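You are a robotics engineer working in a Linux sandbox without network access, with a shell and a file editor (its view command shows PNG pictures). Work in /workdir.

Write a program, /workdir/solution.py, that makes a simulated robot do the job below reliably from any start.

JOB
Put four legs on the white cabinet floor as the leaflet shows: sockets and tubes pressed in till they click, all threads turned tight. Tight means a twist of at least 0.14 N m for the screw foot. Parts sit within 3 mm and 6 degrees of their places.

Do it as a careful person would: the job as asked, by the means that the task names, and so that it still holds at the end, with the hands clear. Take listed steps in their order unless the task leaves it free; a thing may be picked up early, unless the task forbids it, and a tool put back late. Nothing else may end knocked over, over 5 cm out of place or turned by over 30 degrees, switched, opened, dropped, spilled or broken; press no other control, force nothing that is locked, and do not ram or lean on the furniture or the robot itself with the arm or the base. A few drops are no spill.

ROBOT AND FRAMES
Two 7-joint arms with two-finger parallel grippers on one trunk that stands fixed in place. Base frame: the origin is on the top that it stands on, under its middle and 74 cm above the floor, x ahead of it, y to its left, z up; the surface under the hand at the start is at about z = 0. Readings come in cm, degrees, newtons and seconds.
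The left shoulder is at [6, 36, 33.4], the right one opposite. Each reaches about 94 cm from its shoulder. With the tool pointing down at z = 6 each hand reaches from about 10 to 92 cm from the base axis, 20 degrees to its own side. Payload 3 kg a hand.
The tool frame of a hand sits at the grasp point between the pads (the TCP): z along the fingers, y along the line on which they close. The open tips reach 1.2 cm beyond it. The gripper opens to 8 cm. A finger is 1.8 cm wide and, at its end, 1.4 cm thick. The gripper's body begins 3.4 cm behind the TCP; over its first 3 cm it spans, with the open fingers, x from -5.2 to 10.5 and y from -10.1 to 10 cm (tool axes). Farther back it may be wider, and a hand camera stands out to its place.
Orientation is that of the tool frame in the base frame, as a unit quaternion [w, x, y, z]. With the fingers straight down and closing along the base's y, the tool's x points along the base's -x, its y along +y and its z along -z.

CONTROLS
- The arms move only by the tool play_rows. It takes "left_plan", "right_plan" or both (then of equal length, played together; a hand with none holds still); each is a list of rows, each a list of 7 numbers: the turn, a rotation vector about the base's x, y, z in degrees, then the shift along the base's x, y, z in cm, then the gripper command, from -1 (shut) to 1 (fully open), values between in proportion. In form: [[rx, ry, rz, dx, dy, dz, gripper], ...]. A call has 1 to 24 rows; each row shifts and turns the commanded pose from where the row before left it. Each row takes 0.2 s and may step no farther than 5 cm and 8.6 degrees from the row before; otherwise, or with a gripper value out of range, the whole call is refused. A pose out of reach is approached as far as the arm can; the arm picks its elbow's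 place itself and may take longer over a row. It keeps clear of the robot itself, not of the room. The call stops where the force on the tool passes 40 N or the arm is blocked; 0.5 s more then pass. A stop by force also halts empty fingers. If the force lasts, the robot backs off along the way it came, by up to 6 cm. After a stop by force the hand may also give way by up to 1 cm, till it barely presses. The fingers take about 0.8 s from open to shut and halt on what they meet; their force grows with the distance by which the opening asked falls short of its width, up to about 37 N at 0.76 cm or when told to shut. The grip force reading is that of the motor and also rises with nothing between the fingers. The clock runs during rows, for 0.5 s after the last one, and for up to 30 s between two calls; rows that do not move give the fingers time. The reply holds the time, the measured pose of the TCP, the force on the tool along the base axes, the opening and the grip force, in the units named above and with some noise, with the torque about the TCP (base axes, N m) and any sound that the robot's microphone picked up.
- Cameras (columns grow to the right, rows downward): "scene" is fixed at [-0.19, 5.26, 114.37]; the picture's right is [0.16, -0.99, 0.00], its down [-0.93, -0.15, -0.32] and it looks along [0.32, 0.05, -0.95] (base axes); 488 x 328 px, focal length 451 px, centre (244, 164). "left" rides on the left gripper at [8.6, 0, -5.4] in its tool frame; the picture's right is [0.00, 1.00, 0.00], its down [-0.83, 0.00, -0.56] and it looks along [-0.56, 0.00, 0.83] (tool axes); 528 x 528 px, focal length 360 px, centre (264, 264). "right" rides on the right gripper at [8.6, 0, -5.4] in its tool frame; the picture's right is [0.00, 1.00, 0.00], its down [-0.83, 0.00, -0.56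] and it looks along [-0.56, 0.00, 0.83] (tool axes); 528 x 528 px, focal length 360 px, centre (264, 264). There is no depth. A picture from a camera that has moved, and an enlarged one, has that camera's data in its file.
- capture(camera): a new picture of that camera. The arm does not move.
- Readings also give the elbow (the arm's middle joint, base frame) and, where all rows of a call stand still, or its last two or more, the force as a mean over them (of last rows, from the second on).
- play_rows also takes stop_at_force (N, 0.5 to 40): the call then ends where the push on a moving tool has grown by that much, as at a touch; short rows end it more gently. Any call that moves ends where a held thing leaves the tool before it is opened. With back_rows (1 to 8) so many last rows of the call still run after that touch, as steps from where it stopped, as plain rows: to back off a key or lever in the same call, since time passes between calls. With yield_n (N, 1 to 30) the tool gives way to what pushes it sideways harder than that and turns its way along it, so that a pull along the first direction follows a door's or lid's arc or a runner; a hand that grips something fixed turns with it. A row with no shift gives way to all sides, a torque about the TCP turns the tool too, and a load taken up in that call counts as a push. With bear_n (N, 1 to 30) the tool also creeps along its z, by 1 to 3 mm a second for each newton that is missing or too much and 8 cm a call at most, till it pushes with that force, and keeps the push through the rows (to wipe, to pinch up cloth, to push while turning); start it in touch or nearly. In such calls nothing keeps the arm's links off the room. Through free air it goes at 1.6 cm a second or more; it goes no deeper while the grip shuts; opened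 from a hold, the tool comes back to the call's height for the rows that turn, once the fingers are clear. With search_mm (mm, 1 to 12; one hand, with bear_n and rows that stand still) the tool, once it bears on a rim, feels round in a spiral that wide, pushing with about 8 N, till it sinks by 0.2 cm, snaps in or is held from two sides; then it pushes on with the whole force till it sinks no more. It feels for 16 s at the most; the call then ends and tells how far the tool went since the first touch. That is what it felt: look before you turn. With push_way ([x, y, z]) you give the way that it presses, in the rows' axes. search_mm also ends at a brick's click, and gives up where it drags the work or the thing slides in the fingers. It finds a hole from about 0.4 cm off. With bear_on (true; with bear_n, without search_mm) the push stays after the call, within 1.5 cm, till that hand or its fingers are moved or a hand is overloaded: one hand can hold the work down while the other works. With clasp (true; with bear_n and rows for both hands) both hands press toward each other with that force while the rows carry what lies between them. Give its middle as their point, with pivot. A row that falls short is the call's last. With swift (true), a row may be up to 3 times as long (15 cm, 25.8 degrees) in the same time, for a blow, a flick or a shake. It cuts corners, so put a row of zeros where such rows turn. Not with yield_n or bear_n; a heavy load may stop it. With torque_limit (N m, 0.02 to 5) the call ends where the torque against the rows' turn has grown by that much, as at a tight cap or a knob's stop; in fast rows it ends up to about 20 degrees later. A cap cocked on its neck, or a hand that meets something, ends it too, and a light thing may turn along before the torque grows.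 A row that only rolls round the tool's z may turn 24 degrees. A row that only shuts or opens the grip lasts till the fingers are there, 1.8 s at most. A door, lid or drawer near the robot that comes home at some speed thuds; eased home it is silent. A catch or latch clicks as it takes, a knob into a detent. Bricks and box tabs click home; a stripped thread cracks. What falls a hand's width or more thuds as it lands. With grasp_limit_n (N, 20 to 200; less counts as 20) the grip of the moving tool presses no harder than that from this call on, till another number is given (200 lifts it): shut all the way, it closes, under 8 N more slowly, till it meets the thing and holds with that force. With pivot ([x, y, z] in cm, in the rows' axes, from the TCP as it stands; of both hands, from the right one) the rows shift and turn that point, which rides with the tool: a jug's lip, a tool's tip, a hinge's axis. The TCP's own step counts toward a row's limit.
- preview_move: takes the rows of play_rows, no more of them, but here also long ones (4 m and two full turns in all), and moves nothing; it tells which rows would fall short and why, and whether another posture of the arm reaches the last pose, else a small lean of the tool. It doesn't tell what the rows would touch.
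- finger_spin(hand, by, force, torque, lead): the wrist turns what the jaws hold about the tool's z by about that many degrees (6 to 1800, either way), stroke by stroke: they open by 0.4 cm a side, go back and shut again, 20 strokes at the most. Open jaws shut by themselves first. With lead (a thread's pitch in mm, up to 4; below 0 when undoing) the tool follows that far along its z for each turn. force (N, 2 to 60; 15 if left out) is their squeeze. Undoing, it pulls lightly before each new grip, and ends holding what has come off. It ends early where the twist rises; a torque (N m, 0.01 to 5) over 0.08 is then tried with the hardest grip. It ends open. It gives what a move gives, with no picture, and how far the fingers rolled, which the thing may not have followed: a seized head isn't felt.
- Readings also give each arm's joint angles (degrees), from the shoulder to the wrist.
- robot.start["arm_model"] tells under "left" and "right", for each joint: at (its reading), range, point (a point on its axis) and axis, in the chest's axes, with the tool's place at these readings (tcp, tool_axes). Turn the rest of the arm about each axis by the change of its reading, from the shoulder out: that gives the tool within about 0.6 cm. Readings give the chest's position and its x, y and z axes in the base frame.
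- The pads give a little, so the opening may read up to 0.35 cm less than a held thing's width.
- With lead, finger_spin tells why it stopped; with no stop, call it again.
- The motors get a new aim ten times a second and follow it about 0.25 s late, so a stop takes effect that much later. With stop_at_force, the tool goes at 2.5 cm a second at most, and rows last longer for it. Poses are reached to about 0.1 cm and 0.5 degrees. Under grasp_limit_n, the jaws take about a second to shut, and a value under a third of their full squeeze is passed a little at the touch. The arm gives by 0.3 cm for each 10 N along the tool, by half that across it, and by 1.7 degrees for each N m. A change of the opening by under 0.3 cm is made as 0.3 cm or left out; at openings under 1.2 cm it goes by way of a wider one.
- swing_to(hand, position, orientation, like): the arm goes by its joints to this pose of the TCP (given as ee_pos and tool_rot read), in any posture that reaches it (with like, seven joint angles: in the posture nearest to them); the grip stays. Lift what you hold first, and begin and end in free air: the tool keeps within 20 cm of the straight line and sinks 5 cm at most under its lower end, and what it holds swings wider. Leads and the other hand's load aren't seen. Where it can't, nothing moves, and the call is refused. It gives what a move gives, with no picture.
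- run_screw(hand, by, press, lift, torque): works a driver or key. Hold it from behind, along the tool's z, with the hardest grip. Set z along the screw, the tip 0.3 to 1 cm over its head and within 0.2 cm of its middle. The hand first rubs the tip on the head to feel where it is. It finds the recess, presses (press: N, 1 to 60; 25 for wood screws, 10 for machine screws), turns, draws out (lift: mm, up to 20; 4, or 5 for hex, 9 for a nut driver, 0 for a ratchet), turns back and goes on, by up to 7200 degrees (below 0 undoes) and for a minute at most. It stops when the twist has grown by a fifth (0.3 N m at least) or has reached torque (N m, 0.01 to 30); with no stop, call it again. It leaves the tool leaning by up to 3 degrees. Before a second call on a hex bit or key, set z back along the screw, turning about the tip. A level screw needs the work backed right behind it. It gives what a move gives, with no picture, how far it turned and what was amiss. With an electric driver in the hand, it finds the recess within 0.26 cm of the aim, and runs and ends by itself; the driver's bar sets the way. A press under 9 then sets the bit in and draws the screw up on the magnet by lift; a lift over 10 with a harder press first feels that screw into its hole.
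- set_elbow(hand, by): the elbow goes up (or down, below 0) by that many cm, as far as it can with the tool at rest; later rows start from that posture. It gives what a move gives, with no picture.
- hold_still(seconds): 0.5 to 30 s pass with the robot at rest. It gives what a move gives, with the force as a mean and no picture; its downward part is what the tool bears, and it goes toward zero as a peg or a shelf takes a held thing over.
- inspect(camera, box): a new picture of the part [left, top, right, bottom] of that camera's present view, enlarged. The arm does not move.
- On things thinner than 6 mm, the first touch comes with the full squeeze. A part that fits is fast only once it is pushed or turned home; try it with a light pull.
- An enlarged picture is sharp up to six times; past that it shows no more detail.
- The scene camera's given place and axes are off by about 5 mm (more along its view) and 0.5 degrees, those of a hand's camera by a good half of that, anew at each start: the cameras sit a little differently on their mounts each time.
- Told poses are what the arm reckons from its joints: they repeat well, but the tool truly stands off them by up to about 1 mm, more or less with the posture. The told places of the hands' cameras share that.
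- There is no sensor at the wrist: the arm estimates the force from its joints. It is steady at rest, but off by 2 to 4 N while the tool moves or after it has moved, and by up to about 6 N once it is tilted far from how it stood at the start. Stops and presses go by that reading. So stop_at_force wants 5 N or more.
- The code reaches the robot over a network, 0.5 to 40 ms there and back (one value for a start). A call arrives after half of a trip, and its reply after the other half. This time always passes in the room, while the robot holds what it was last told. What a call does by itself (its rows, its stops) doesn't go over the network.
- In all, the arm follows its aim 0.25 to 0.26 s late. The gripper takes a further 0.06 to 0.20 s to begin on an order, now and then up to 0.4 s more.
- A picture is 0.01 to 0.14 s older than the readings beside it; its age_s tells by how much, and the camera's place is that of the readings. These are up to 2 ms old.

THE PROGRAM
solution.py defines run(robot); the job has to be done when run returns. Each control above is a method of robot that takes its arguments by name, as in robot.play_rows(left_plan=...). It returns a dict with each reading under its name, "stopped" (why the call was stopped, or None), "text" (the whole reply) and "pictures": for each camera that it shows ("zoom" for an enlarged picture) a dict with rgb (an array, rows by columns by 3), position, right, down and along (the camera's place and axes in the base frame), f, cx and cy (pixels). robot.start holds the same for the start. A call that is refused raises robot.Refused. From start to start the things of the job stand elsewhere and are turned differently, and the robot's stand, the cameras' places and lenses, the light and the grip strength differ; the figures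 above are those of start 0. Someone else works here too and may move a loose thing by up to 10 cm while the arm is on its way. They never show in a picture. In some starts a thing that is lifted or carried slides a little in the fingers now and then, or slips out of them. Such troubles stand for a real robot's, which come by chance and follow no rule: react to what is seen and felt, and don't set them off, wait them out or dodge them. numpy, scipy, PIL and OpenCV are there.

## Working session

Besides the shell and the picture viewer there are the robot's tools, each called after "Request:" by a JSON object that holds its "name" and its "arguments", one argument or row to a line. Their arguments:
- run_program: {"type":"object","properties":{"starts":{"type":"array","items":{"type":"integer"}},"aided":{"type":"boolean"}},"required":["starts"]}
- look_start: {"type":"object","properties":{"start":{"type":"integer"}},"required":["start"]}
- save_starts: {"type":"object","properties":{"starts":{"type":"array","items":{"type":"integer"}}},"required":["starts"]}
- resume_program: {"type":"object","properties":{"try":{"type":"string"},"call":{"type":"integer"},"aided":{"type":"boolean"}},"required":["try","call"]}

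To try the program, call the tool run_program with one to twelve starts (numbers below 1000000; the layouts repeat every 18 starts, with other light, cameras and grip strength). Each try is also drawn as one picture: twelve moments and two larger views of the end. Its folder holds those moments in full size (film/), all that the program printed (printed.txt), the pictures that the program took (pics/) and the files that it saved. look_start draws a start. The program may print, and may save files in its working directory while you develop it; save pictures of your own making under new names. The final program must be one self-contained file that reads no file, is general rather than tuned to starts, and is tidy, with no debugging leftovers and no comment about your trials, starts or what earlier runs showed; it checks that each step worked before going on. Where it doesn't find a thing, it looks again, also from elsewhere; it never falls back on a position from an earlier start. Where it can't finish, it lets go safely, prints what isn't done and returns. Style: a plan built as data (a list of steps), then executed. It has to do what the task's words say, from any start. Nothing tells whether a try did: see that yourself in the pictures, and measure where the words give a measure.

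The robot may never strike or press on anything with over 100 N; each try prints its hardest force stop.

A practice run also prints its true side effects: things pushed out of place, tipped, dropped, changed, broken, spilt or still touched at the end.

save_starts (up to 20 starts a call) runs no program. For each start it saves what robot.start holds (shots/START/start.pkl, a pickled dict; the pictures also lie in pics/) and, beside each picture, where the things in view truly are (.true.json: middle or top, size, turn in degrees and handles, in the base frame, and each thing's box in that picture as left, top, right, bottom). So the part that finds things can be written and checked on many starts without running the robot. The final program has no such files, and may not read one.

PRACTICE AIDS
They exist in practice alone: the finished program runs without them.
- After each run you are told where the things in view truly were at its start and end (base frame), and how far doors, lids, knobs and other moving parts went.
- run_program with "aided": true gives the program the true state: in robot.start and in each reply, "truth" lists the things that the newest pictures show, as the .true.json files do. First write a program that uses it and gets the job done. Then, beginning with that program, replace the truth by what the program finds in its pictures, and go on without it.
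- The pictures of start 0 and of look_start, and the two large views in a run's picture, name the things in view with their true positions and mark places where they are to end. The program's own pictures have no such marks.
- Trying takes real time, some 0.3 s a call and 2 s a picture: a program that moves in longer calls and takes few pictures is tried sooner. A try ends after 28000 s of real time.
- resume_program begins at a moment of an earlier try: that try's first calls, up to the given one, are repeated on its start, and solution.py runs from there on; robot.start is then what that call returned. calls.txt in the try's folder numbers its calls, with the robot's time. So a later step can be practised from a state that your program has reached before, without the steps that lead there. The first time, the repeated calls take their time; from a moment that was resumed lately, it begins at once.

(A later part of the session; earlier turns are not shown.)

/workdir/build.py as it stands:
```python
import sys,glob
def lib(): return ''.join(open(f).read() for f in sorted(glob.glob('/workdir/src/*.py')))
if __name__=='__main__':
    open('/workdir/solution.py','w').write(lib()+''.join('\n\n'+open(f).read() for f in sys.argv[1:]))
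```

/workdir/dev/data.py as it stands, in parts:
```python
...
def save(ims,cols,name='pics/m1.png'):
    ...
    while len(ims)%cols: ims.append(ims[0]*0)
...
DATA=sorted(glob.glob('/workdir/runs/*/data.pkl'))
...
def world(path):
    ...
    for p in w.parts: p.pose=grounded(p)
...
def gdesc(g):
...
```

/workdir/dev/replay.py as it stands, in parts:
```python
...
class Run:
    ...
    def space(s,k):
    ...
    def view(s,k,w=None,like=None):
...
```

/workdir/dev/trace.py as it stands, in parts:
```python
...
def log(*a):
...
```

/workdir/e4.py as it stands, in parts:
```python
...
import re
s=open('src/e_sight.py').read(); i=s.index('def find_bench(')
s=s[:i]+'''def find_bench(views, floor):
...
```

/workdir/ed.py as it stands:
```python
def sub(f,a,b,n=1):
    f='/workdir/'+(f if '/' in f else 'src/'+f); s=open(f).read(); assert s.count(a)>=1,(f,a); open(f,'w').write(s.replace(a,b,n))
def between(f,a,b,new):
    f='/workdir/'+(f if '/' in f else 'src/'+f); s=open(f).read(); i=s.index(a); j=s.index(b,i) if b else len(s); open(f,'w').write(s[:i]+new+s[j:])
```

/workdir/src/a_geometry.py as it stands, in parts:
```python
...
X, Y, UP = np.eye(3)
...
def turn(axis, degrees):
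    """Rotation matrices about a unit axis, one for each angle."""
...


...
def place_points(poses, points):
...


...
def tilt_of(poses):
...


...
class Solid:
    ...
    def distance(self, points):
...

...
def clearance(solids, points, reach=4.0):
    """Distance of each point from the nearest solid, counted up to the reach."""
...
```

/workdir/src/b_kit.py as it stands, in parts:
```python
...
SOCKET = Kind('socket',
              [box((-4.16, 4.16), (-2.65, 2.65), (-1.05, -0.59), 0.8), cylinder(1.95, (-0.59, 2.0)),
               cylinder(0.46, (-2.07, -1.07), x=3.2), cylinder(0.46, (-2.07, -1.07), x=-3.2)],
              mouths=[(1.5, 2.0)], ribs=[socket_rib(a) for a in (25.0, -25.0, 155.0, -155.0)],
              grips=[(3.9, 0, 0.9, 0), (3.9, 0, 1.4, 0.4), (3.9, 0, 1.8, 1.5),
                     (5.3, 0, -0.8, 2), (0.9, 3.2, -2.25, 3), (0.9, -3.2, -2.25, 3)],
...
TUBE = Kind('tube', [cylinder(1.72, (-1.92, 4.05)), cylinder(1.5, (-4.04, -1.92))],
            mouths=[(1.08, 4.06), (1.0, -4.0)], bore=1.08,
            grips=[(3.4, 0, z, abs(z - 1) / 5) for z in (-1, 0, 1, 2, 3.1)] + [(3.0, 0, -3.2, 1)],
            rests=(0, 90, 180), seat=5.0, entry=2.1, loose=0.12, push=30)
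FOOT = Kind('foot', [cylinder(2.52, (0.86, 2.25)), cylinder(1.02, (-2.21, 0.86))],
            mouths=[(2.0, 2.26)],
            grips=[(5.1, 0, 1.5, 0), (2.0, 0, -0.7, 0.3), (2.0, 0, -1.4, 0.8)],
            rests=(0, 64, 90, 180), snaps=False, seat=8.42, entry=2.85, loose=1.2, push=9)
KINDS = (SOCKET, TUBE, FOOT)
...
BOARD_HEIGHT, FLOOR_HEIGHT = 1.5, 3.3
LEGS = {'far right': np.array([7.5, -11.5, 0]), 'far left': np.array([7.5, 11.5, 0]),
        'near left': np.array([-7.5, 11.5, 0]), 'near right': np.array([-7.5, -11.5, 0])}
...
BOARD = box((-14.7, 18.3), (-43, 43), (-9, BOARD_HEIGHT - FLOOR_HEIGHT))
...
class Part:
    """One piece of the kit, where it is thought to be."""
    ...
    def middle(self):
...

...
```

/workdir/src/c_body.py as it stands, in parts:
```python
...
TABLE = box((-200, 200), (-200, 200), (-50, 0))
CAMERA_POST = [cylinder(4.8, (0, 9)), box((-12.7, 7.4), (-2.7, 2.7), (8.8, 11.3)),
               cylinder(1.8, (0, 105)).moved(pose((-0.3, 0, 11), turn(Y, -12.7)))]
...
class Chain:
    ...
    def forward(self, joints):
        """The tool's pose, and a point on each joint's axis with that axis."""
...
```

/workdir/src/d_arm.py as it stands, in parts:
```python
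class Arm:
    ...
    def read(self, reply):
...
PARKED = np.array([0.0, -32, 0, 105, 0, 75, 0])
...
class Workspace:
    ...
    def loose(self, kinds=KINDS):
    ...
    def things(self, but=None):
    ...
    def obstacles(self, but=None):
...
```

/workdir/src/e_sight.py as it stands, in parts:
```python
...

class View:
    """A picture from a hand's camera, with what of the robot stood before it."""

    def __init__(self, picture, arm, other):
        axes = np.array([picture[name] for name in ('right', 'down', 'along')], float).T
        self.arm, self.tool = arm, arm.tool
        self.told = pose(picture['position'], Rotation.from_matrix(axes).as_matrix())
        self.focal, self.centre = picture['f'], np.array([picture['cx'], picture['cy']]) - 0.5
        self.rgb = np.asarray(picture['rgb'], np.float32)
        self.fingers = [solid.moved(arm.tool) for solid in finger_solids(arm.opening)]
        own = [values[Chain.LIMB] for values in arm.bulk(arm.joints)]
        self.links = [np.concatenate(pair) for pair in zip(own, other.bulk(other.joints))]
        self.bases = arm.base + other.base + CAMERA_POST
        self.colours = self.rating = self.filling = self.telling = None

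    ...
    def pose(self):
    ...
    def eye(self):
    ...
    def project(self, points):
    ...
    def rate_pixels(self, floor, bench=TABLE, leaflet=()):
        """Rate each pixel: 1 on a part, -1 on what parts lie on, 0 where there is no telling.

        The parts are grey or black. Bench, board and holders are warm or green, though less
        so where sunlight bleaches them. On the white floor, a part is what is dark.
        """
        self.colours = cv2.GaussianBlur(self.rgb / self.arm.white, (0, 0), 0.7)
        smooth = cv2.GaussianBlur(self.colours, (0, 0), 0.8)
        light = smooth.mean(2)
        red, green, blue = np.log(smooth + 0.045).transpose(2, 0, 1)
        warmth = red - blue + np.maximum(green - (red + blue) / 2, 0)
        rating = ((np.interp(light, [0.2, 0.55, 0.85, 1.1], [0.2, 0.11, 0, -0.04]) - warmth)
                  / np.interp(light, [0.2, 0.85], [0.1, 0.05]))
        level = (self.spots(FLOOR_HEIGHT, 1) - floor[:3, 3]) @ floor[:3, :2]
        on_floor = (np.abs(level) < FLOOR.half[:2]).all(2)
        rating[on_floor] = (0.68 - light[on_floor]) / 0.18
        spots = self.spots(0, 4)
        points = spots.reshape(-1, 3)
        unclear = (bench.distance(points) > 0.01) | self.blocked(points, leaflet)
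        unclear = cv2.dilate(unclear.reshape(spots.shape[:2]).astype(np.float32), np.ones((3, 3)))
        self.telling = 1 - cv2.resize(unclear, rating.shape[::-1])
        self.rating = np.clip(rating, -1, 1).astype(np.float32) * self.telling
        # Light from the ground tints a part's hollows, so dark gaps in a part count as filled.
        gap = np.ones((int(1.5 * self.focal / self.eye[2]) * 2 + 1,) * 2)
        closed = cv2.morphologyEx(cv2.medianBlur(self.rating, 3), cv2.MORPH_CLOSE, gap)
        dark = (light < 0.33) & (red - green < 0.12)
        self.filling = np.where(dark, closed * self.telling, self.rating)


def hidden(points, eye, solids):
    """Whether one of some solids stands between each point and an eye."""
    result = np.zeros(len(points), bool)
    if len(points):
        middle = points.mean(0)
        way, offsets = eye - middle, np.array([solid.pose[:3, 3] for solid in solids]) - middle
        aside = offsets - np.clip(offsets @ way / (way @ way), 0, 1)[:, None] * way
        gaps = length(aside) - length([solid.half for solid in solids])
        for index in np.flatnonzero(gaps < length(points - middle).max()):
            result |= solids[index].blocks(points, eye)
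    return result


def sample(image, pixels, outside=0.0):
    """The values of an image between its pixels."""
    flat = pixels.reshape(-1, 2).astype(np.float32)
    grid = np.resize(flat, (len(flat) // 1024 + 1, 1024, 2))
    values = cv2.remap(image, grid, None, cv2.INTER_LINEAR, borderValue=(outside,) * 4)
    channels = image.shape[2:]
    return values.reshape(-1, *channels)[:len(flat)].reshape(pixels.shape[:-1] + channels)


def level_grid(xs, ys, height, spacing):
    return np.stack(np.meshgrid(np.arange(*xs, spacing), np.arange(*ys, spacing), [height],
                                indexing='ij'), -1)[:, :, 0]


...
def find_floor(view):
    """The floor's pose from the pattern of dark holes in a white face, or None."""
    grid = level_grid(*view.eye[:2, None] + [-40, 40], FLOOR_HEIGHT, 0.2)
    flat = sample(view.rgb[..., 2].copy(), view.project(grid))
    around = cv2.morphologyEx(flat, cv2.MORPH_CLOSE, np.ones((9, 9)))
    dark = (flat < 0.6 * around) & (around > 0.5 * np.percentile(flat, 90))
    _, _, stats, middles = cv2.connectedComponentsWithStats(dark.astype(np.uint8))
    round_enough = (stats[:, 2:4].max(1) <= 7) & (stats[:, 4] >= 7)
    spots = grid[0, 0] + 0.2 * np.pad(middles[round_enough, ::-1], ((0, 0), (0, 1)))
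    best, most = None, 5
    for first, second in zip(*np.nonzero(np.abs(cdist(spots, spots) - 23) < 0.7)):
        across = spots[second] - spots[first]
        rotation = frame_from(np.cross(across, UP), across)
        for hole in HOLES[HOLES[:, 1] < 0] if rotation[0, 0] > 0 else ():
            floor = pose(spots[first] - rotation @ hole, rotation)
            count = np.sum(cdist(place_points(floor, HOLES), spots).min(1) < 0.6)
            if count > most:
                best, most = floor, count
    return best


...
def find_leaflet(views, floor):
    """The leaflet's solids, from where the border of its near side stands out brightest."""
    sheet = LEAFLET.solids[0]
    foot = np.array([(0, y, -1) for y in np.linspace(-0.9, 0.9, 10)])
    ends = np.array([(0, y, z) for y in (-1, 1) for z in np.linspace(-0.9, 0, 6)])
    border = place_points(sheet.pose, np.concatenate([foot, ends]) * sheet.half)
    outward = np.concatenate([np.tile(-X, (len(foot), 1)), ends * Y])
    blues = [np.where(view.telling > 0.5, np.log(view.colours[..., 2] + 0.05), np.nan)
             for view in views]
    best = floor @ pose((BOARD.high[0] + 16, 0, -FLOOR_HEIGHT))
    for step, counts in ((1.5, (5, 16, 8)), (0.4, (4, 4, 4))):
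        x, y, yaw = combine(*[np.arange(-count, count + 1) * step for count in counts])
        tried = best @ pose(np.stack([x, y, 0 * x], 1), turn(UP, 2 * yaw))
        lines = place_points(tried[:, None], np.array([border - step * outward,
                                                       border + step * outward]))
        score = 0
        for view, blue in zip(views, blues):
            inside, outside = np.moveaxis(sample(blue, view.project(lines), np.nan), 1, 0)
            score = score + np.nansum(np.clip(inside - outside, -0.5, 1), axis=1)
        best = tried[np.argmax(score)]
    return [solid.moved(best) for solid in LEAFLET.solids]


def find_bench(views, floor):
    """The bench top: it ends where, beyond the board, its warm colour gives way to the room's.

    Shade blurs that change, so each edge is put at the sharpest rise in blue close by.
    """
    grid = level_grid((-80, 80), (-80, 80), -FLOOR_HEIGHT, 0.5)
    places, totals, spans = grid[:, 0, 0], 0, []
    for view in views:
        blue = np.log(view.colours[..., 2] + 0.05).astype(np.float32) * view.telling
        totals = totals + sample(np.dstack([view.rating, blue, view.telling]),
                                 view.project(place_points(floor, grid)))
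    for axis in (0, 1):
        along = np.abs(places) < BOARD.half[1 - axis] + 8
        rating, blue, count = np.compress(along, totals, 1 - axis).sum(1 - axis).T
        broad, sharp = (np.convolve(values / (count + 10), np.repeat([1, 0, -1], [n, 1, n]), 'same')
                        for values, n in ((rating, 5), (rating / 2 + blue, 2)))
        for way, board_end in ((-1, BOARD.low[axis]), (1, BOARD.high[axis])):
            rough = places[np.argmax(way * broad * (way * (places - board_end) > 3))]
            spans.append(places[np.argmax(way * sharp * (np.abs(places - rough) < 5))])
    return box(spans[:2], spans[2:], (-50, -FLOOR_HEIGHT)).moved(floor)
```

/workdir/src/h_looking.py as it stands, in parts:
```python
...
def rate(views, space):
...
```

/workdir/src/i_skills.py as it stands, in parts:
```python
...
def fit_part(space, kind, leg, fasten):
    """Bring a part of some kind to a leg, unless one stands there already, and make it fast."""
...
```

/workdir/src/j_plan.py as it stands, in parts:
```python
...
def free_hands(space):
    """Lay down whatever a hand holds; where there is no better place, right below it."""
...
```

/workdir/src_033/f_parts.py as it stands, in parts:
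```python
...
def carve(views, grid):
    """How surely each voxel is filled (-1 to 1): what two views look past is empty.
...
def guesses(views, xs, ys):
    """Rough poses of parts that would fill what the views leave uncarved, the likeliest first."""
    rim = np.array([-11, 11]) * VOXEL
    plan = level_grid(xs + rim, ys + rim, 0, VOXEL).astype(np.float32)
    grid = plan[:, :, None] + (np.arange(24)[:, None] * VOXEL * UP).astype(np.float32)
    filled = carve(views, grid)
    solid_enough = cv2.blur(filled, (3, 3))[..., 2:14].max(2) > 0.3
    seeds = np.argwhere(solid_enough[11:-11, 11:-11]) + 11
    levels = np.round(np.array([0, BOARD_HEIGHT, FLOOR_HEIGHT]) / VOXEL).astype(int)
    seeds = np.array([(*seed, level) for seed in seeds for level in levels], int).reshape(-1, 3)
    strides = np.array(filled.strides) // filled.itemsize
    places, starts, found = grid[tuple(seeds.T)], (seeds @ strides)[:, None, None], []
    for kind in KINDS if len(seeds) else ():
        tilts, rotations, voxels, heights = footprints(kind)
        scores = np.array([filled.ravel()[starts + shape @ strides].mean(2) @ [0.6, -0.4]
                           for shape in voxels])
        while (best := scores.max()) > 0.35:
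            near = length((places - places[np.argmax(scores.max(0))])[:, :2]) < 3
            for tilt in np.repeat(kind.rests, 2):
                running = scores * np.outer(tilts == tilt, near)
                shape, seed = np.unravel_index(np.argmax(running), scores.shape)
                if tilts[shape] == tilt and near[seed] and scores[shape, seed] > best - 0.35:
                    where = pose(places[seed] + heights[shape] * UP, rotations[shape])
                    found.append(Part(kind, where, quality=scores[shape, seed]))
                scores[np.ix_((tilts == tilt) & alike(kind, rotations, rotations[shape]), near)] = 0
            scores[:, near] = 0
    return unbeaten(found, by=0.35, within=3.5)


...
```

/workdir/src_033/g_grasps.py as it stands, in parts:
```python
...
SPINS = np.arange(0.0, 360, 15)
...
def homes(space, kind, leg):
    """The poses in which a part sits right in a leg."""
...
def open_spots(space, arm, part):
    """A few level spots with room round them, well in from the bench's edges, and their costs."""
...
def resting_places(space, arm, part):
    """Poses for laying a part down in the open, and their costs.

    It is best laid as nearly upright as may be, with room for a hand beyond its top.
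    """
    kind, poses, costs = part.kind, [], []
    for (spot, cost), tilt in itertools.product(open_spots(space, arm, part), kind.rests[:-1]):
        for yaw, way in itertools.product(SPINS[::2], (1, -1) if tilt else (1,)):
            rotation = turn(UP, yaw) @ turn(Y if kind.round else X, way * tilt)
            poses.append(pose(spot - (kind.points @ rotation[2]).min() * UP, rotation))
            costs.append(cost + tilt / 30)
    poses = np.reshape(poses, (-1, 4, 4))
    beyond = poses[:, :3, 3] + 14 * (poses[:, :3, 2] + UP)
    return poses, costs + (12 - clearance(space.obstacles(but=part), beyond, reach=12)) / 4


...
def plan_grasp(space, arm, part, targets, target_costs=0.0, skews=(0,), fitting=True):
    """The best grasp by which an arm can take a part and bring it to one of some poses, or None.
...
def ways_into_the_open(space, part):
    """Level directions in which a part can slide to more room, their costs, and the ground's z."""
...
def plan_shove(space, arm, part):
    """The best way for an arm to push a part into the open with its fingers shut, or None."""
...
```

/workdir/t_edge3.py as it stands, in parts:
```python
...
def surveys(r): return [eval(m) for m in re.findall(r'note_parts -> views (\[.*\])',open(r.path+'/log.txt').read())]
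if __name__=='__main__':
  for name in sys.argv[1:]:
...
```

```bash
cd /workdir; export OMP_NUM_THREADS=1; (python t_reg.py > a.txt 2>&1); python - <<'E'
from ed import *
sub('e_sight.py','''class View:
''','''LEVELS = 4096       # what is worked out from a picture is kept in whole numbers, to save memory


class View:
''')
sub('e_sight.py',"self.rgb = np.asarray(picture['rgb'], np.float32)","self.rgb = np.asarray(picture['rgb'], np.uint8)")
sub('e_sight.py','''        self.colours = cv2.GaussianBlur(self.rgb / self.arm.white, (0, 0), 0.7)
        smooth = cv2.GaussianBlur(self.colours, (0, 0), 0.8)
''','''        colours = cv2.GaussianBlur(self.rgb / np.float32(self.arm.white), (0, 0), 0.7)
        smooth = cv2.GaussianBlur(colours, (0, 0), 0.8)
''')
between('e_sight.py','        self.telling = 1 - cv2.resize','\n\ndef hidden','''        telling = 1 - cv2.resize(unclear, rating.shape[::-1])
        rating = np.clip(rating, -1, 1).astype(np.float32) * telling
        # Light from the ground tints a part's hollows, so dark gaps in a part count as filled.
        gap = np.ones((int(1.5 * self.focal / self.eye[2]) * 2 + 1,) * 2)
        closed = cv2.morphologyEx(cv2.medianBlur(rating, 3), cv2.MORPH_CLOSE, gap)
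        filling = np.where((light < 0.33) & (red - green < 0.12), closed * telling, rating)
        self.colours, self.rating, self.filling, self.telling = (
            np.round(LEVELS * np.minimum(image, 7)).astype(np.int16)
            for image in (colours, rating, filling, telling))
''')
between('e_sight.py','def sample(','\n\ndef level_grid','''def sample(image, pixels):
    """The values of an image between its pixels; outside it they are 0."""
    flat = pixels.reshape(-1, 2).astype(np.float32)
    grid = np.resize(flat, (len(flat) // 1024 + 1, 1024, 2))
    values = cv2.remap(image, grid, None, cv2.INTER_LINEAR).astype(np.float32)
    values /= LEVELS if image.dtype == np.int16 else 1
    channels = image.shape[2:]
    return values.reshape(-1, *channels)[:len(flat)].reshape(pixels.shape[:-1] + channels)
''')
sub('e_sight.py',"sample(view.rgb[..., 2].copy(), view.project(grid))","sample(view.rgb, view.project(grid))[..., 2]",2)
between('e_sight.py','    blues = [np.where(view.telling','    best = floor @ pose((BOARD.high','')
sub('e_sight.py','''        for view, blue in zip(views, blues):
            inside, outside = np.moveaxis(sample(blue, view.project(lines), np.nan), 1, 0)
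            score = score + np.nansum(np.clip(inside - outside, -0.5, 1), axis=1)
''','''        for view in views:
            blue, telling = view.blue_at(view.project(lines))
            rise = np.clip(blue[:, 0] - blue[:, 1], -0.5, 1)
            score = score + np.sum(rise * (telling > 0.5).all(1), axis=1)
''')
sub('e_sight.py','''        blue = np.log(view.colours[..., 2] + 0.05).astype(np.float32) * view.telling
        totals = totals + sample(np.dstack([view.rating, blue, view.telling]),
                                 view.project(place_points(floor, grid)))
''','''        pixels = view.project(place_points(floor, grid))
        blue, telling = view.blue_at(pixels)
        totals = totals + np.dstack([sample(view.rating, pixels), blue * telling, telling])
''')
sub('e_sight.py','''

def hidden(points''','''
    def blue_at(self, pixels):
        """How bright some pixels are in blue, on a log scale, and whether they tell anything."""
        return np.log(sample(self.colours, pixels)[..., 2] + 0.05), sample(self.telling, pixels)


def hidden(points''')
sub('f_parts.py','    filled = carve(views, grid)\n','    filled = np.concatenate([carve(views, slab) for slab in np.array_split(grid, 16)])\n')
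E
python t_reg.py > b.txt 2>&1; diff a.txt b.txt | cut -c1-150 | head -90; python t_mem.py 039_start176
```

```text
2c2
< [ 1.    -0.003  0.    33.679  0.003  1.     0.    12.124] 154 [181.57  181.857 171.746]
---
> [ 1.    -0.003  0.    33.679  0.003  1.     0.    12.124] 154 [182. 182. 172.]
6,17c6,17
< socket [-0.097 29.449  0.404 56.072  0.91   2.78 ] 1.067
< socket [  0.093  23.659  -0.432 -29.266   0.897   3.541] 1.013
< socket [-0.008 27.888  0.038 36.597  0.999  3.736] 0.919
< tube [ -0.01   38.039   0.007 -22.901   1.      5.547] 0.884
< socket [ -0.439  17.614  -0.002 -14.09    0.898   2.699] 0.859
< tube [-0.83  49.029  0.557 40.319  0.012  3.22 ] 0.793
< tube [ 0.889 38.767 -0.457 53.23  -0.04   3.301] 0.773
< tube [ -0.007  33.964   0.006 -10.13    1.      5.692] 0.693
< foot [ 0.004 49.32  -0.142 54.007  0.99   3.679] 0.677
< foot [ -0.011  49.736   0.011 -20.641   1.      3.557] 0.609
< foot [ 0.005 46.003 -0.002 33.342  1.     3.87 ] 0.495
< foot [ -0.021  41.627   0.018 -16.188   1.      3.832] 0.424
---
> socket [-0.096 29.45   0.404 56.073  0.91   2.779] 1.069
> socket [  0.091  23.658  -0.429 -29.271   0.899   3.53 ] 1.011
> socket [-0.008 27.888  0.038 36.597  0.999  3.734] 0.919
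> tube [ -0.01   38.039   0.007 -22.901   1.      5.546] 0.884
> socket [ -0.44   17.614  -0.002 -14.091   0.898   2.698] 0.859
> tube [-0.83  49.029  0.557 40.319  0.012  3.219] 0.793
> tube [ 0.889 38.767 -0.456 53.23  -0.041  3.302] 0.772
> tube [ -0.007  33.964   0.006 -10.129   1.      5.695] 0.693
> foot [ 0.007 49.317 -0.138 54.     0.99   3.677] 0.675
> foot [ -0.026  49.767   0.017 -20.656   1.      3.553] 0.608
> foot [ 0.005 46.003 -0.003 33.343  1.     3.871] 0.499
> foot [ -0.018  41.622   0.015 -16.185   1.      3.83 ] 0.421
19,21c19,21
< 22 0.103 [ 0.258 -0.352  0.001 -0.    -0.966  1.557]
< 23 0.032 [ 0.257 -0.364 -0.001 -0.    -0.967  1.578]
< 26 True [-0.089 29.557  0.398 55.966  0.913  2.805]
---
> 22 0.102 [ 0.258 -0.354  0.001 -0.    -0.966  1.558]
> 23 0.035 [ 0.257 -0.365 -0.001 -0.    -0.967  1.578]
> 26 True [-0.089 29.556  0.398 55.966  0.913  2.806]
23,24c23,24
< 28 0.039 [ 0.506 -0.469 -0.001  0.    -0.863  1.032]
< 31 True [ -0.42   17.572  -0.009 -13.984   0.908   2.813]
---
> 28 0.042 [ 0.506 -0.466 -0.001  0.    -0.863  1.032]
> 31 True [ -0.42   17.572  -0.009 -13.984   0.908   2.812]
27,29c27,29
< 36 True [  0.1    23.482  -0.409 -29.201   0.907   3.583]
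< 37 0.052 [ 0.709 -1.003  0.006 -0.    -0.705  1.27 ]
< 38 0.015 [ 0.708 -0.998  0.005 -0.    -0.706  1.277]
---
> 36 True [  0.101  23.483  -0.409 -29.201   0.907   3.585]
> 37 0.049 [ 0.709 -1.005  0.005 -0.    -0.706  1.267]
> 38 0.015 [ 0.708 -0.997  0.005 -0.    -0.706  1.28 ]
32,35c32,35
< 43 0.045 [ 0.008 -0.023  0.006  0.    -1.     2.224]
< 46 True [ 0.891 38.863 -0.454 53.109  0.007  3.175]
< 51 True [-0.834 49.046  0.552 40.286  0.011  3.182]
< 55 True [-0.002 59.961  1.    44.017  0.012  1.684]
---
> 43 0.045 [ 0.009 -0.024  0.006  0.    -1.     2.224]
> 46 True [ 0.891 38.864 -0.454 53.108  0.007  3.175]
> 51 True [-0.834 49.045  0.552 40.287  0.011  3.182]
> 55 True [-0.002 59.961  1.    44.017  0.012  1.685]
37,38c37,38
< [ 1.     0.002  0.    33.677 -0.002  1.     0.     2.061] 160 [202.376 202.914 197.914]
< [ 0.959 -0.284  0.    62.485  0.284  0.959  0.    27.375]
---
> [ 1.     0.002  0.    33.677 -0.002  1.     0.     2.061] 160 [202. 203. 198.]
> [ 0.963 -0.271  0.    62.304  0.271  0.963  0.    26.499]
41,52c41,52
< socket [ 0.007 28.015  0.045 26.538  0.999  3.792] 1.098
< socket [ 0.001 28.025  0.056 37.085  0.998  3.767] 1.053
< socket [ -0.015  24.2    -0.084 -35.458   0.996   3.615] 0.939
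< socket [  0.113  35.93   -0.214 -41.75    0.97    2.848] 0.929
< tube [-0.001 38.007  0.007 26.51   1.     5.576] 0.832
< foot [ 0.001 47.4    0.028 54.547 -1.     2.505] 0.786
< foot [ 0.138 47.613  0.076 32.827  0.988  3.871] 0.777
< foot [  0.042  49.765  -0.096 -26.74    0.995   3.777] 0.76
< foot [  0.076  41.905   0.044 -30.961   0.996   3.71 ] 0.717
< tube [ -0.743  19.447  -0.669 -20.152  -0.006   3.238] 0.712
< tube [ 0.132 27.24  -0.989 45.456 -0.069  3.355] 0.7
< tube [  0.972  50.145   0.234 -48.013  -0.015   1.581] 0.504
---
> socket [ 0.007 28.014  0.043 26.536  0.999  3.792] 1.098
> socket [ 0.001 28.025  0.056 37.085  0.998  3.767] 1.052
> socket [ -0.015  24.202  -0.082 -35.455   0.996   3.616] 0.946
> socket [  0.113  35.929  -0.213 -41.75    0.971   2.849] 0.927
> tube [-0.001 38.008  0.007 26.51   1.     5.58 ] 0.83
> foot [ 0.    47.399  0.029 54.548 -1.     2.504] 0.785
> foot [ 0.138 47.611  0.077 32.826  0.987  3.872] 0.781
> foot [  0.041  49.767  -0.094 -26.743   0.995   3.775] 0.76
start                  now 10 peak 10
import                 now 104 peak 104
trace                  now 107 peak 107
views 18               now 120 peak 120
rate                   now 223 peak 242
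leaflet                now 224 peak 224
bench                  now 231 peak 251
False
parts                  now 219 peak 253
freed                  now 219 peak 219
grasp socket           now 220 peak 220
grasp tube             now 221 peak 221
grasp foot             now 221 peak 221
route                  now 221 peak 221
shove                  now 221 peak 221
```

```bash
cd /workdir; cat > t_leaf.py <<'E'
exec(open('dev/replay.py').read())
for path in sorted(glob.glob('runs/03[89]*/trace.pkl')):
    R=Run(path.split('/')[1])
    n=next(k for k,v in enumerate(R.views) if v['state']['arms'][0]['white'] is not None); w=R.space(n); old=w.leaflet[2].pose; ob=w.bench; w.leaflet=[]; w.bench=TABLE
    views=[R.view(k,w)[1] for k in range(1,n) if R.views[k]['state']['floor'] is not None]
    w.leaflet=find_leaflet(views,w.floor); rate(views,w); b=find_bench(views,w.floor); P=w.leaflet[2].pose
    t=next(t for v in R.views for t in v['truth'] if 'leaflet' in t['name'])
    print(path[5:17],P[:2,3]-t['centre'][:2],round(np.degrees(np.arctan2(P[1,0],P[0,0]))-90-t.get('turn',t.get('yaw',0)),1),'old',old[:2,3]-t['centre'][:2],'bench',b.low[:2]-w.floor[:2,3],b.high[:2]-w.floor[:2,3],flush=True)
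print(t)
E
OMP_NUM_THREADS=1 python t_leaf.py
```

```text
038_start149 [ 0.21 -0.07] 0.1 old [ 0.21 -0.07] bench [-41.58 -59.56] [44.08 59.56]
038_start154 [ 0.06 -0.19] -0.8 old [ 0.06 -0.19] bench [-41.54 -59.53] [44.04 59.53]
038_start156 [ 0.09 -0.18] 0.2 old [ 0.09 -0.18] bench [-41. -60.] [44.  59.5]
038_start158 [ 0.27 -0.12] 0.1 old [ 0.06 -0.09] bench [-41.07 -60.05] [44.07 59.55]
038_start159 [ 0.33 -0.1 ] 0.3 old [ 0.33 -0.1 ] bench [-41.08 -60.06] [44.08 59.56]
038_start160 [-0.01  0.02] -0.6 old [-0.01  0.02] bench [-41.55 -60.04] [44.05 59.53]
038_start161 [ 0.11 -0.25] -0.2 old [ 0.11 -0.25] bench [-41.55 -60.03] [44.04 59.53]
038_start162 [0.18 0.23] -0.1 old [0.18 0.23] bench [-41.57 -59.55] [44.07 59.55]
038_start163 [0.18 0.04] -0.7 old [0.18 0.04] bench [-41.57 -59.55] [44.07 59.55]
038_start164 [ 0.37 -0.1 ] -0.5 old [ 0.37 -0.1 ] bench [-41.62 -59.59] [44.12 59.58]
038_start169 [-0.01 -0.15] 0.4 old [-0.01 -0.15] bench [-41.5 -59.5] [44.  59.5]
038_start173 [0.29 0.02] -0.1 old [0.29 0.02] bench [-41.56 -60.04] [44.06 59.54]
039_start154 [ 0.04 -0.22] -0.9 old [ 0.04 -0.22] bench [-41.57 -60.05] [44.06 59.55]
039_start165 [0.33 0.  ] -0.1 old [0.33 0.  ] bench [-41.59 -59.57] [44.09 59.56]
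039_start166 [0.43 0.03] -0.4 old [0.43 0.03] bench [-41.52 -60.01] [44.02 59.52]
039_start168 [ 0.34 -0.04] -0.2 old [ 0.34 -0.04] bench [-41.54 -60.03] [44.04 59.53]
039_start170 [0.24 0.16] -0.0 old [0.24 0.16] bench [-41.52 -60.01] [44.02 59.51]
039_start171 [0.08 0.24] 0.0 old [0.08 0.24] bench [-41.02 -59.52] [73.02 59.53]
039_start175 [ 0.34 -0.08] 0.1 old [ 0.34 -0.08] bench [-41.07 -59.59] [73.57 59.55]
039_start176 [ 0.25 -0.06] -0.1 old [ 0.25 -0.06] bench [-41.62 -60.09] [44.12 59.58]
039_start180 [0.03 0.11] -0.1 old [0.03 0.11] bench [-41.59 -60.07] [44.09 59.56]
039_start185 [ 0.23 -0.15] 0.0 old [ 0.23 -0.15] bench [-41.5 -59.5] [44.  59.5]
039_start187 [ 0.05 -0.18] 0.4 old [ 0.05 -0.18] bench [-41.51 -59.5 ] [44.01 59.5 ]
{'name': 'leg leaflet', 'centre': [64.6, -10.1, 13.3], 'size': [42.0, 19.3, 26.5], 'yaw': -92.0, 'tilt': 0, 'foot_top_z': [0.0, 26.5]}
```

```bash
cd /workdir; cat > t_170.py <<'E'
exec(open('dev/replay.py').read())
R=Run('039_start170'); w=R.space(140); p=w.loose()[0]; print(p.middle,tilt_of(p.pose),w.leaflet[2].pose[:3,3])
for a in w.arms: a.joints=PARKED.copy(); a.tool=a.chain.forward(a.joints)[0]
for a in w.arms:
    T,C=resting_places(w,a,p)
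    g=plan_grasp(w,a,p,T,C,(0,),False); print(a.name,'aside',gdesc(g))
    spots=open_spots(w,a,p)
    T=np.array([pose(s+2.25*UP,turn(UP,y)@turn(Y,180.)) for s,c in spots for y in SPINS[::2]])
    g=plan_grasp(w,a,p,T,0.0,(0,),False); print(a.name,'same',gdesc(g))
    ways,costs,ground=ways_into_the_open(w,p); print(ways[:,:2].tolist(),costs)
    g=plan_shove(w,a,p); print(g and g.cost)
E
OMP_NUM_THREADS=1 python t_170.py
```

```text
[50.85 -4.3   3.87] 177.65781760804992 [63.44  5.06  0.05]
left aside -
left same c1.6 z-0.7 s0.0 p180 slant2 o4.2
[[1.1102230246251565e-16, 1.0]] [8.3]
None
right aside -
right same c1.6 z-0.7 s0.0 p180 slant2 o4.2
[[1.1102230246251565e-16, 1.0]] [8.3]
None
```

```bash
cd /workdir; cat > t_far.py <<'E'
exec(open('dev/replay.py').read())
ims=[]
for name in sys.argv[1:]:
    R=Run(name)
    n=next(k for k,v in enumerate(R.views) if v['state']['arms'][0]['white'] is not None); w=R.space(n); w.bench=TABLE
    views=[R.view(k,w)[1] for k in range(1,n) if R.views[k]['state']['floor'] is not None]
    grid=place_points(w.floor,level_grid((-80,80),(-80,80),-FLOOR_HEIGHT,0.5)); c=0;r=0;t=0
    for v in views:
        px=v.project(grid); tt=sample(v.telling,px); t=t+tt; c=c+sample(v.colours,px)*tt[...,None]; r=r+sample(v.rating,px)
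    ims+= [(255*(c/(t[...,None]+.01)).clip(0,1)**.6)[::-1,::-1], (127+127*r/(t+.01))[::-1,::-1]]
    along=np.abs(np.arange(-80,80,.5))<51
    print(name,(r[:,along].sum(1)/(t[:,along].sum(1)+10))[230::3]); print(t[:,along].sum(1)[230::3].round())
save(ims,4)
E
OMP_NUM_THREADS=1 python t_far.py 039_start171 039_start175 039_start170 039_start187
```

```text
039_start171 [-0.97 -0.97 -0.97 -0.97 -0.96 -0.69  0.21  0.27  0.27  0.4   0.35  0.39  0.21  0.32 -0.22 -0.49 -0.75 -0.72 -0.75 -0.9  -0.82 -0.8  -0.77 -0.75 -0.69 -0.73  0.67 -0.51
 -0.25  0.  ]
[399. 388. 371. 355. 362. 326. 487. 482. 448. 422. 384. 350. 325. 298. 276. 249. 225. 186. 150. 122. 104.  85.  81.  69.  31.  27.  20.  10.   3.   0.]
039_start175 [-0.98 -0.98 -0.97 -0.96 -0.85 -0.57  0.5  -0.01  0.02  0.08  0.14  0.31  0.36 -0.25 -0.26 -0.52 -0.76 -0.72 -0.77 -0.86 -0.83 -0.81 -0.79 -0.66 -0.75 -0.74  0.75 -0.65
 -0.57 -0.27]
[410. 401. 379. 369. 350. 335. 314. 334. 362. 379. 392. 360. 326. 307. 284. 255. 226. 197. 161. 133. 123. 108.  95.  55.  29.  29.  29.  21.  13.   4.]
039_start170 [-0.97 -0.97 -0.97 -0.97 -0.97 -0.97 -0.04  0.43  0.42  0.28  0.35  0.34  0.29  0.1  -0.26 -0.75 -0.74 -0.74 -0.79 -0.88 -0.86 -0.81 -0.77 -0.63 -0.73 -0.73  0.72 -0.64
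 -0.45  0.  ]
[399. 376. 360. 350. 358. 340. 334. 469. 454. 425. 391. 352. 314. 291. 281. 255. 223. 189. 156. 131. 109.  90.  77.  38.  27.  27.  26.  18.   8.   0.]
039_start187 [-0.98 -0.98 -0.97 -0.97 -0.94 -0.75  0.5   0.62  0.41  0.29  0.18  0.22  0.33 -0.19 -0.15 -0.59 -0.83 -0.8  -0.9  -0.86 -0.81 -0.77 -0.71 -0.24  0.    0.    0.    0.
  0.    0.  ]
[437. 401. 338. 318. 309. 296. 274. 326. 365. 386. 376. 356. 333. 309. 296. 264. 233. 202. 155. 130. 108.  90.  67.  13.   0.   0.   0.   0.   0.   0.]
```

View /workdir/pics/m1.png

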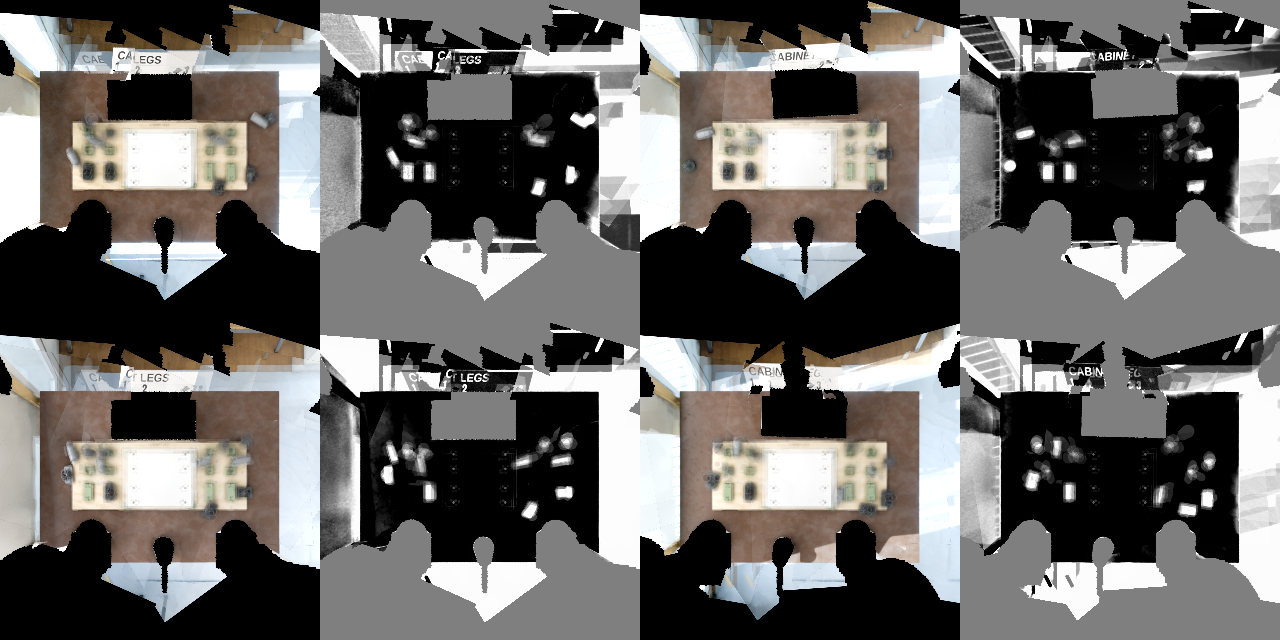

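```bash
cd /workdir; python - <<'E'
from ed import *
sub('e_sight.py','''            rough = places[np.argmax(way * broad * (way * (places - board_end) > 3))]
''','''            rise = way * broad * (way * (places - board_end) > 3)
            rough = places[rise >= 0.6 * rise.max()][::way][0]
''')
sub('e_sight.py','''"""The bench top: it ends where, beyond the board, its warm colour gives way to the room's.''','''"""The bench top: it ends where, beyond the board, its warm colour first gives way.''')
sub('g_grasps.py','''    It is best laid as nearly upright as may be, with room for a hand beyond its top.
''','''    It is best laid as nearly upright as may be, with room for a hand beyond its top. On its
    head is a last resort, for a part that stands so where there is no room to turn it over.
''')
sub('g_grasps.py','kind.rests[:-1]):','kind.rests):')
sub('g_grasps.py','(1, -1) if tilt else (1,)','(1, -1) if tilt % 180 else (1,)')
sub('g_grasps.py','costs.append(cost + tilt / 30)','costs.append(cost + tilt / 30 + 5 * (tilt == 180))')
E
sed -i "s#runs/03\[89\]\*/trace.pkl#runs/03[0-9]*/trace.pkl#" t_leaf.py; OMP_NUM_THREADS=1 python t_leaf.py 2>&1 | cut -c1-130 | sed 's/old.*bench/bench/'
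```

```text
Traceback (most recent call last):
  File "/workdir/t_leaf.py", line 6, in <module>
    w.leaflet=find_leaflet(views,w.floor); rate(views,w); b=find_bench(views,w.floor); P=w.leaflet[2].pose
                                                            ~~~~~~~~~~^^^^^^^^^^^^^^^
  File "<string>", line 1082, in find_bench
numpy.exceptions.AxisError: axis 1 is out of bounds for array of dimension 1
```

```bash
cd /workdir; cat > t_drop.py <<'E'
"""t_drop.py seed n : drop the last part of a kind anywhere, and see whether the dry plan gets it home"""
import sys; ARGS=sys.argv[1:]; sys.argv=sys.argv[:1]
exec(open('t_dry.py').read())
import io,contextlib
def scene(seed):
    rng=np.random.default_rng(seed); w=world(DATA[rng.integers(len(DATA))]); ki=rng.integers(3); kind=KINDS[ki]
    keep=[p for p in w.parts if KINDS.index(p.kind)>ki]; legs=list(LEGS.values()); last=rng.integers(4)
    fitted=[Part(k,homes(w,k,leg)[0],True) for j,k in enumerate(KINDS[:ki+1]) for i,leg in enumerate(legs) if j<ki or i!=last]
    w.parts=fitted+keep; solids=[TABLE]+w.things()+CAMERA_POST+[s for a in w.arms for s in a.base]
    while True:
        near=rng.random()<0.6
        xy=w.floor[:2,3]+(rng.uniform([-28,-45],[30,45]) if near else rng.uniform([-38,-58],[42,58]))
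        tilt=rng.choice({SOCKET:[25,25,104,180],TUBE:[90,90,90,90,0,180],FOOT:[64,64,180,180,90]}[kind])
        R=turn(UP,rng.uniform(0,360))@turn(X,float(tilt)); pts=np.concatenate([kind.points*[a,a,b] for a in (1,.5) for b in (1,.6,.2,-.3)])
        for level in (0,BOARD_HEIGHT,FLOOR_HEIGHT):
            P=pose((*xy,level-(kind.points@R[2]).min()),R)
            if clearance(solids,place_points(P,pts)).min()>-0.02 and clearance(solids,np.array([[*xy,level-0.1]]))[0]<0: break
        else: continue
        if w.leaflet[2].distance(P[:3,3]*[1,1,0])<0.5: continue
        p=Part(kind,P,quality=.8); w.parts.append(p); return w,p,legs[last],tilt
if __name__=='__main__':
  for seed in (range(int(ARGS[0]),int(ARGS[1])) if len(ARGS)==2 else map(int,ARGS[1:] if ARGS[0]=='-' else ARGS)):
    w,p,leg,tilt=scene(seed); at=p.middle.copy(); t0=time.time(); out=io.StringIO(); res='FAIL'; errs=[]
    with contextlib.redirect_stdout(out):
        for attempt in range(3):
            try: free_hands(w); fit_part(w,p.kind,leg,fasten); res='ok'; break
            except Setback as e: errs.append(str(e)[:40])
    o=out.getvalue()
    print(seed,res,p.kind.name,tilt,at.round(),(at-w.floor[:3,3])[:2].round(),'aside',o.count('ASIDE'),'shove',o.count('SHOVE'),sorted(set(errs)),'%.0fs'%(time.time()-t0),flush=True)
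E
export OMP_NUM_THREADS=1; (timeout 560 python t_drop.py 0 150 > d0.txt 2>&1 &) ; timeout 560 python t_drop.py 1000 1150 > d1.txt 2>&1; wc -l d0.txt d1.txt; cat d0.txt d1.txt | grep -v "\[\] " | cut -c1-200
```

```text
  8 d0.txt
  8 d1.txt
 16 total
Traceback (most recent call last):
  File "/workdir/t_drop.py", line 23, in <module>
    w,p,leg,tilt=scene(seed); at=p.middle.copy(); t0=time.time(); out=io.StringIO(); res='FAIL'; errs=[]
                 ~~~~~^^^^^^
  File "/workdir/t_drop.py", line 19, in scene
    if w.leaflet[2].distance(P[:3,3]*[1,1,0])<0.5: continue
       ~~~~~~~~~^^^
IndexError: list index out of range
Traceback (most recent call last):
  File "/workdir/t_drop.py", line 23, in <module>
    w,p,leg,tilt=scene(seed); at=p.middle.copy(); t0=time.time(); out=io.StringIO(); res='FAIL'; errs=[]
                 ~~~~~^^^^^^
  File "/workdir/t_drop.py", line 19, in scene
    if w.leaflet[2].distance(P[:3,3]*[1,1,0])<0.5: continue
       ~~~~~~~~~^^^
IndexError: list index out of range
```

```bash
cd /workdir; sed -i "s#^    w.leaflet=find_leaflet#    if len(views)<10: continue\n    w.leaflet=find_leaflet#" t_leaf.py; sed -i 's/w.leaflet\[2\].distance/w.furniture[-1].distance/' t_drop.py; export OMP_NUM_THREADS=1; (timeout 570 python t_drop.py 0 400 > d0.txt 2>&1 &) ; python t_leaf.py 2>&1 | cut -c1-130 | sed 's/old.*bench/bench/' | awk '{printf "%s |", $0; if (NR%2==0) print ""}'; timeout 300 python t_drop.py 1000 1400 > d1.txt 2>&1;  wc -l d0.txt d1.txt; cat d0.txt d1.txt | grep -v "\[\] " | cut -c1-200
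```

```text
031_start109 [0.18 0.32] 0.3 bench [-41.1  -60.07] [44.1  59.57] |031_start110 [ 0.4  -0.15] -0.3 bench [-41.06 -60.04] [44.06 59.54] |
031_start114 [ 0.17 -0.03] -0.3 bench [-41.09 -59.57] [44.09 59.56] |031_start115 [ 0.02 -0.09] 0.4 bench [-41.51 -59.5 ] [44.01 59.5 ] |
031_start117 [0.08 0.07] 0.6 bench [-41.52 -59.52] [43.52 59.52] |031_start119 [0.35 0.01] -0.2 bench [-41.02 -60.02] [44.02 59.52] |
031_start120 [0.05 0.29] 0.2 bench [-41.52 -59.52] [44.02 59.51] |031_start121 [ 0.37 -0.13] 0.1 bench [-41.56 -59.55] [44.06 59.55] |
031_start122 [ 0.05 -0.13] -0.1 bench [-41.62 -59.59] [44.12 59.59] |031_start123 [ 0.26 -0.02] -0.5 bench [-41.58 -60.06] [44.09 59.56] |
031_start125 [ 0.19 -0.14] -0.1 bench [-40.56 -59.54] [44.06 59.54] |032_start126 [0.1  0.19] -0.1 bench [-41.57 -59.55] [44.07 59.55] |
032_start128 [ 0.43 -0.08] -0.4 bench [-41.53 -59.52] [44.03 59.52] |032_start129 [0.16 0.19] 0.0 bench [-41.05 -60.03] [44.05 59.54] |
032_start130 [0.08 0.21] -0.0 bench [-41.66 -60.11] [44.16 59.62] |032_start131 [ 0.26 -0.02] 0.0 bench [-41.51 -60.  ] [44.01 59.5 ] |
032_start134 [0.21 0.24] 0.0 bench [-41.53 -59.52] [44.03 59.52] |032_start135 [0.56 0.14] -0.8 bench [-41.54 -59.53] [44.04 59.53] |
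032_start136 [ 0.54 -0.08] -0.8 bench [-41.54 -59.53] [44.04 59.53] |032_start137 [0.28 0.  ] -0.3 bench [-41.61 -60.08] [44.11 60.08] |
032_start138 [0.07 0.28] 1.0 bench [-41.04 -59.53] [44.04 59.53] |032_start142 [-0.03 -0.01] -0.7 bench [-41.6  -59.57] [44.1  59.57] |
038_start149 [ 0.21 -0.07] 0.1 bench [-41.58 -59.56] [44.08 59.56] |038_start154 [ 0.06 -0.19] -0.8 bench [-41.54 -59.53] [44.04 59.53] |
038_start156 [ 0.09 -0.18] 0.2 bench [-41. -60.] [44.  59.5] |038_start158 [ 0.27 -0.12] 0.1 bench [-41.07 -60.05] [44.07 59.55] |
038_start159 [ 0.33 -0.1 ] 0.3 bench [-41.08 -60.06] [44.08 59.56] |038_start160 [-0.01  0.02] -0.6 bench [-41.55 -60.04] [44.05 59.53] |
038_start161 [ 0.11 -0.25] -0.2 bench [-41.55 -60.03] [44.04 59.53] |038_start162 [0.18 0.23] -0.1 bench [-41.57 -59.55] [44.07 59.55] |
038_start163 [0.18 0.04] -0.7 bench [-41.57 -59.55] [44.07 59.55] |038_start164 [ 0.37 -0.1 ] -0.5 bench [-41.62 -59.59] [44.12 59.58] |
038_start169 [-0.01 -0.15] 0.4 bench [-41.5 -59.5] [44.  59.5] |038_start173 [0.29 0.02] -0.1 bench [-41.56 -60.04] [44.06 59.54] |
039_start154 [ 0.04 -0.22] -0.9 bench [-41.57 -60.05] [44.06 59.55] |039_start165 [0.33 0.  ] -0.1 bench [-41.59 -59.57] [44.09 59.56] |
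039_start166 [0.43 0.03] -0.4 bench [-41.52 -60.01] [44.02 59.52] |039_start168 [ 0.34 -0.04] -0.2 bench [-41.54 -60.03] [44.04 59.53] |
039_start170 [0.24 0.16] -0.0 bench [-41.52 -60.01] [44.02 59.51] |039_start171 [0.08 0.24] 0.0 bench [-41.02 -59.52] [43.52 59.52] |
039_start175 [ 0.34 -0.08] 0.1 bench [-41.07 -59.55] [44.07 59.55] |039_start176 [ 0.25 -0.06] -0.1 bench [-41.62 -60.09] [44.12 59.58] |
039_start180 [0.03 0.11] -0.1 bench [-41.59 -60.07] [44.09 59.56] |039_start185 [ 0.23 -0.15] 0.0 bench [-41.5 -59.5] [44.  59.5] |
039_start187 [ 0.05 -0.18] 0.4 bench [-41.51 -59.5 ] [44.01 59.5 ] |{'name': 'leg leaflet', 'centre': [64.6, -10.1, 13.3], 'size': [42.0, 19.3, 26.5], 'yaw': -92.0, 'tilt': 0, 'foot_top_z': [0.0, 26 |
  28 d0.txt
  28 d1.txt
  56 total
4 ok foot 180 [-3. 14.  2.] [-32.  12.] aside 1 shove 0 ['no free way was found for the left arm'] 153s
18 FAIL tube 0 [11. 44.  4.] [-23.  42.] aside 0 shove 0 ['no tube lies so that it can be grasped'] 56s
23 FAIL foot 180 [12. 26.  2.] [-21.  14.] aside 0 shove 0 ['no foot lies so that it can be grasped'] 12s
1002 FAIL tube 180 [13. 43.  4.] [-21.  31.] aside 0 shove 0 ['no tube lies so that it can be grasped'] 41s
1007 ok socket 180 [11. 22.  2.] [-22.  10.] aside 7 shove 0 ['no socket came to lie so that it can be '] 26s
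1008 ok socket 180 [63. 56.  2.] [29. 43.] aside 7 shove 1 ['no socket came to lie so that it can be '] 35s
1015 FAIL tube 180 [17. 29.  4.] [-17.  17.] aside 0 shove 0 ['no tube lies so that it can be grasped'] 35s
```

```bash
cd /workdir; python - <<'E'
from ed import *
between('g_grasps.py','def resting_places','def plan_release','''def resting_places(space, arm, part):
    """Poses for laying a part down in the open, and their costs.

    It is best laid as nearly upright as may be, with room for a hand beyond its top. It is
    left on its head only if there is too little room to turn it over where it stands.
    """
    kind, solids, poses, costs = part.kind, space.obstacles(but=part), [], []
    room = clearance(solids, part.middle + 10 * UP, reach=10)
    for (spot, cost), tilt in itertools.product(open_spots(space, arm, part), kind.rests):
        for yaw, way in itertools.product(SPINS[::2], (1, -1) if tilt % 180 else (1,)):
            rotation = turn(UP, yaw) @ turn(Y if kind.round else X, way * tilt)
            poses.append(pose(spot - (kind.points @ rotation[2]).min() * UP, rotation))
            costs.append(cost + tilt / 30 + (tilt == 180) * room ** 2 / 4)
    poses = np.reshape(poses, (-1, 4, 4))
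    beyond = poses[:, :3, 3] + 14 * (poses[:, :3, 2] + UP)
    return poses, costs + (12 - clearance(solids, beyond, reach=12)) / 4


''')
E
export OMP_NUM_THREADS=1; python t_170.py;  (timeout 1750 python t_drop.py 0 400 > d0.txt 2>&1 &) ; timeout 1750 python t_drop.py 1000 1400 > d1.txt 2>&1;  wc -l d0.txt d1.txt; cat d0.txt d1.txt | grep -v "aside [012] shove [01] \[\] " | cut -c1-200
```

```text
[50.85 -4.3   3.87] 177.65781760804992 [63.44  5.06  0.05]
left aside c24.6 z-0.7 s0.0 p180 slant2 o4.2
left same c1.6 z-0.7 s0.0 p180 slant2 o4.2
[[1.1102230246251565e-16, 1.0]] [8.3]
None
right aside c24.5 z-0.7 s0.0 p180 slant2 o4.2
right same c1.6 z-0.7 s0.0 p180 slant2 o4.2
[[1.1102230246251565e-16, 1.0]] [8.3]
None
Still running in the background as job /tmp/bash_jobs.1000/00853ab45bc6 (pid 11394).
```

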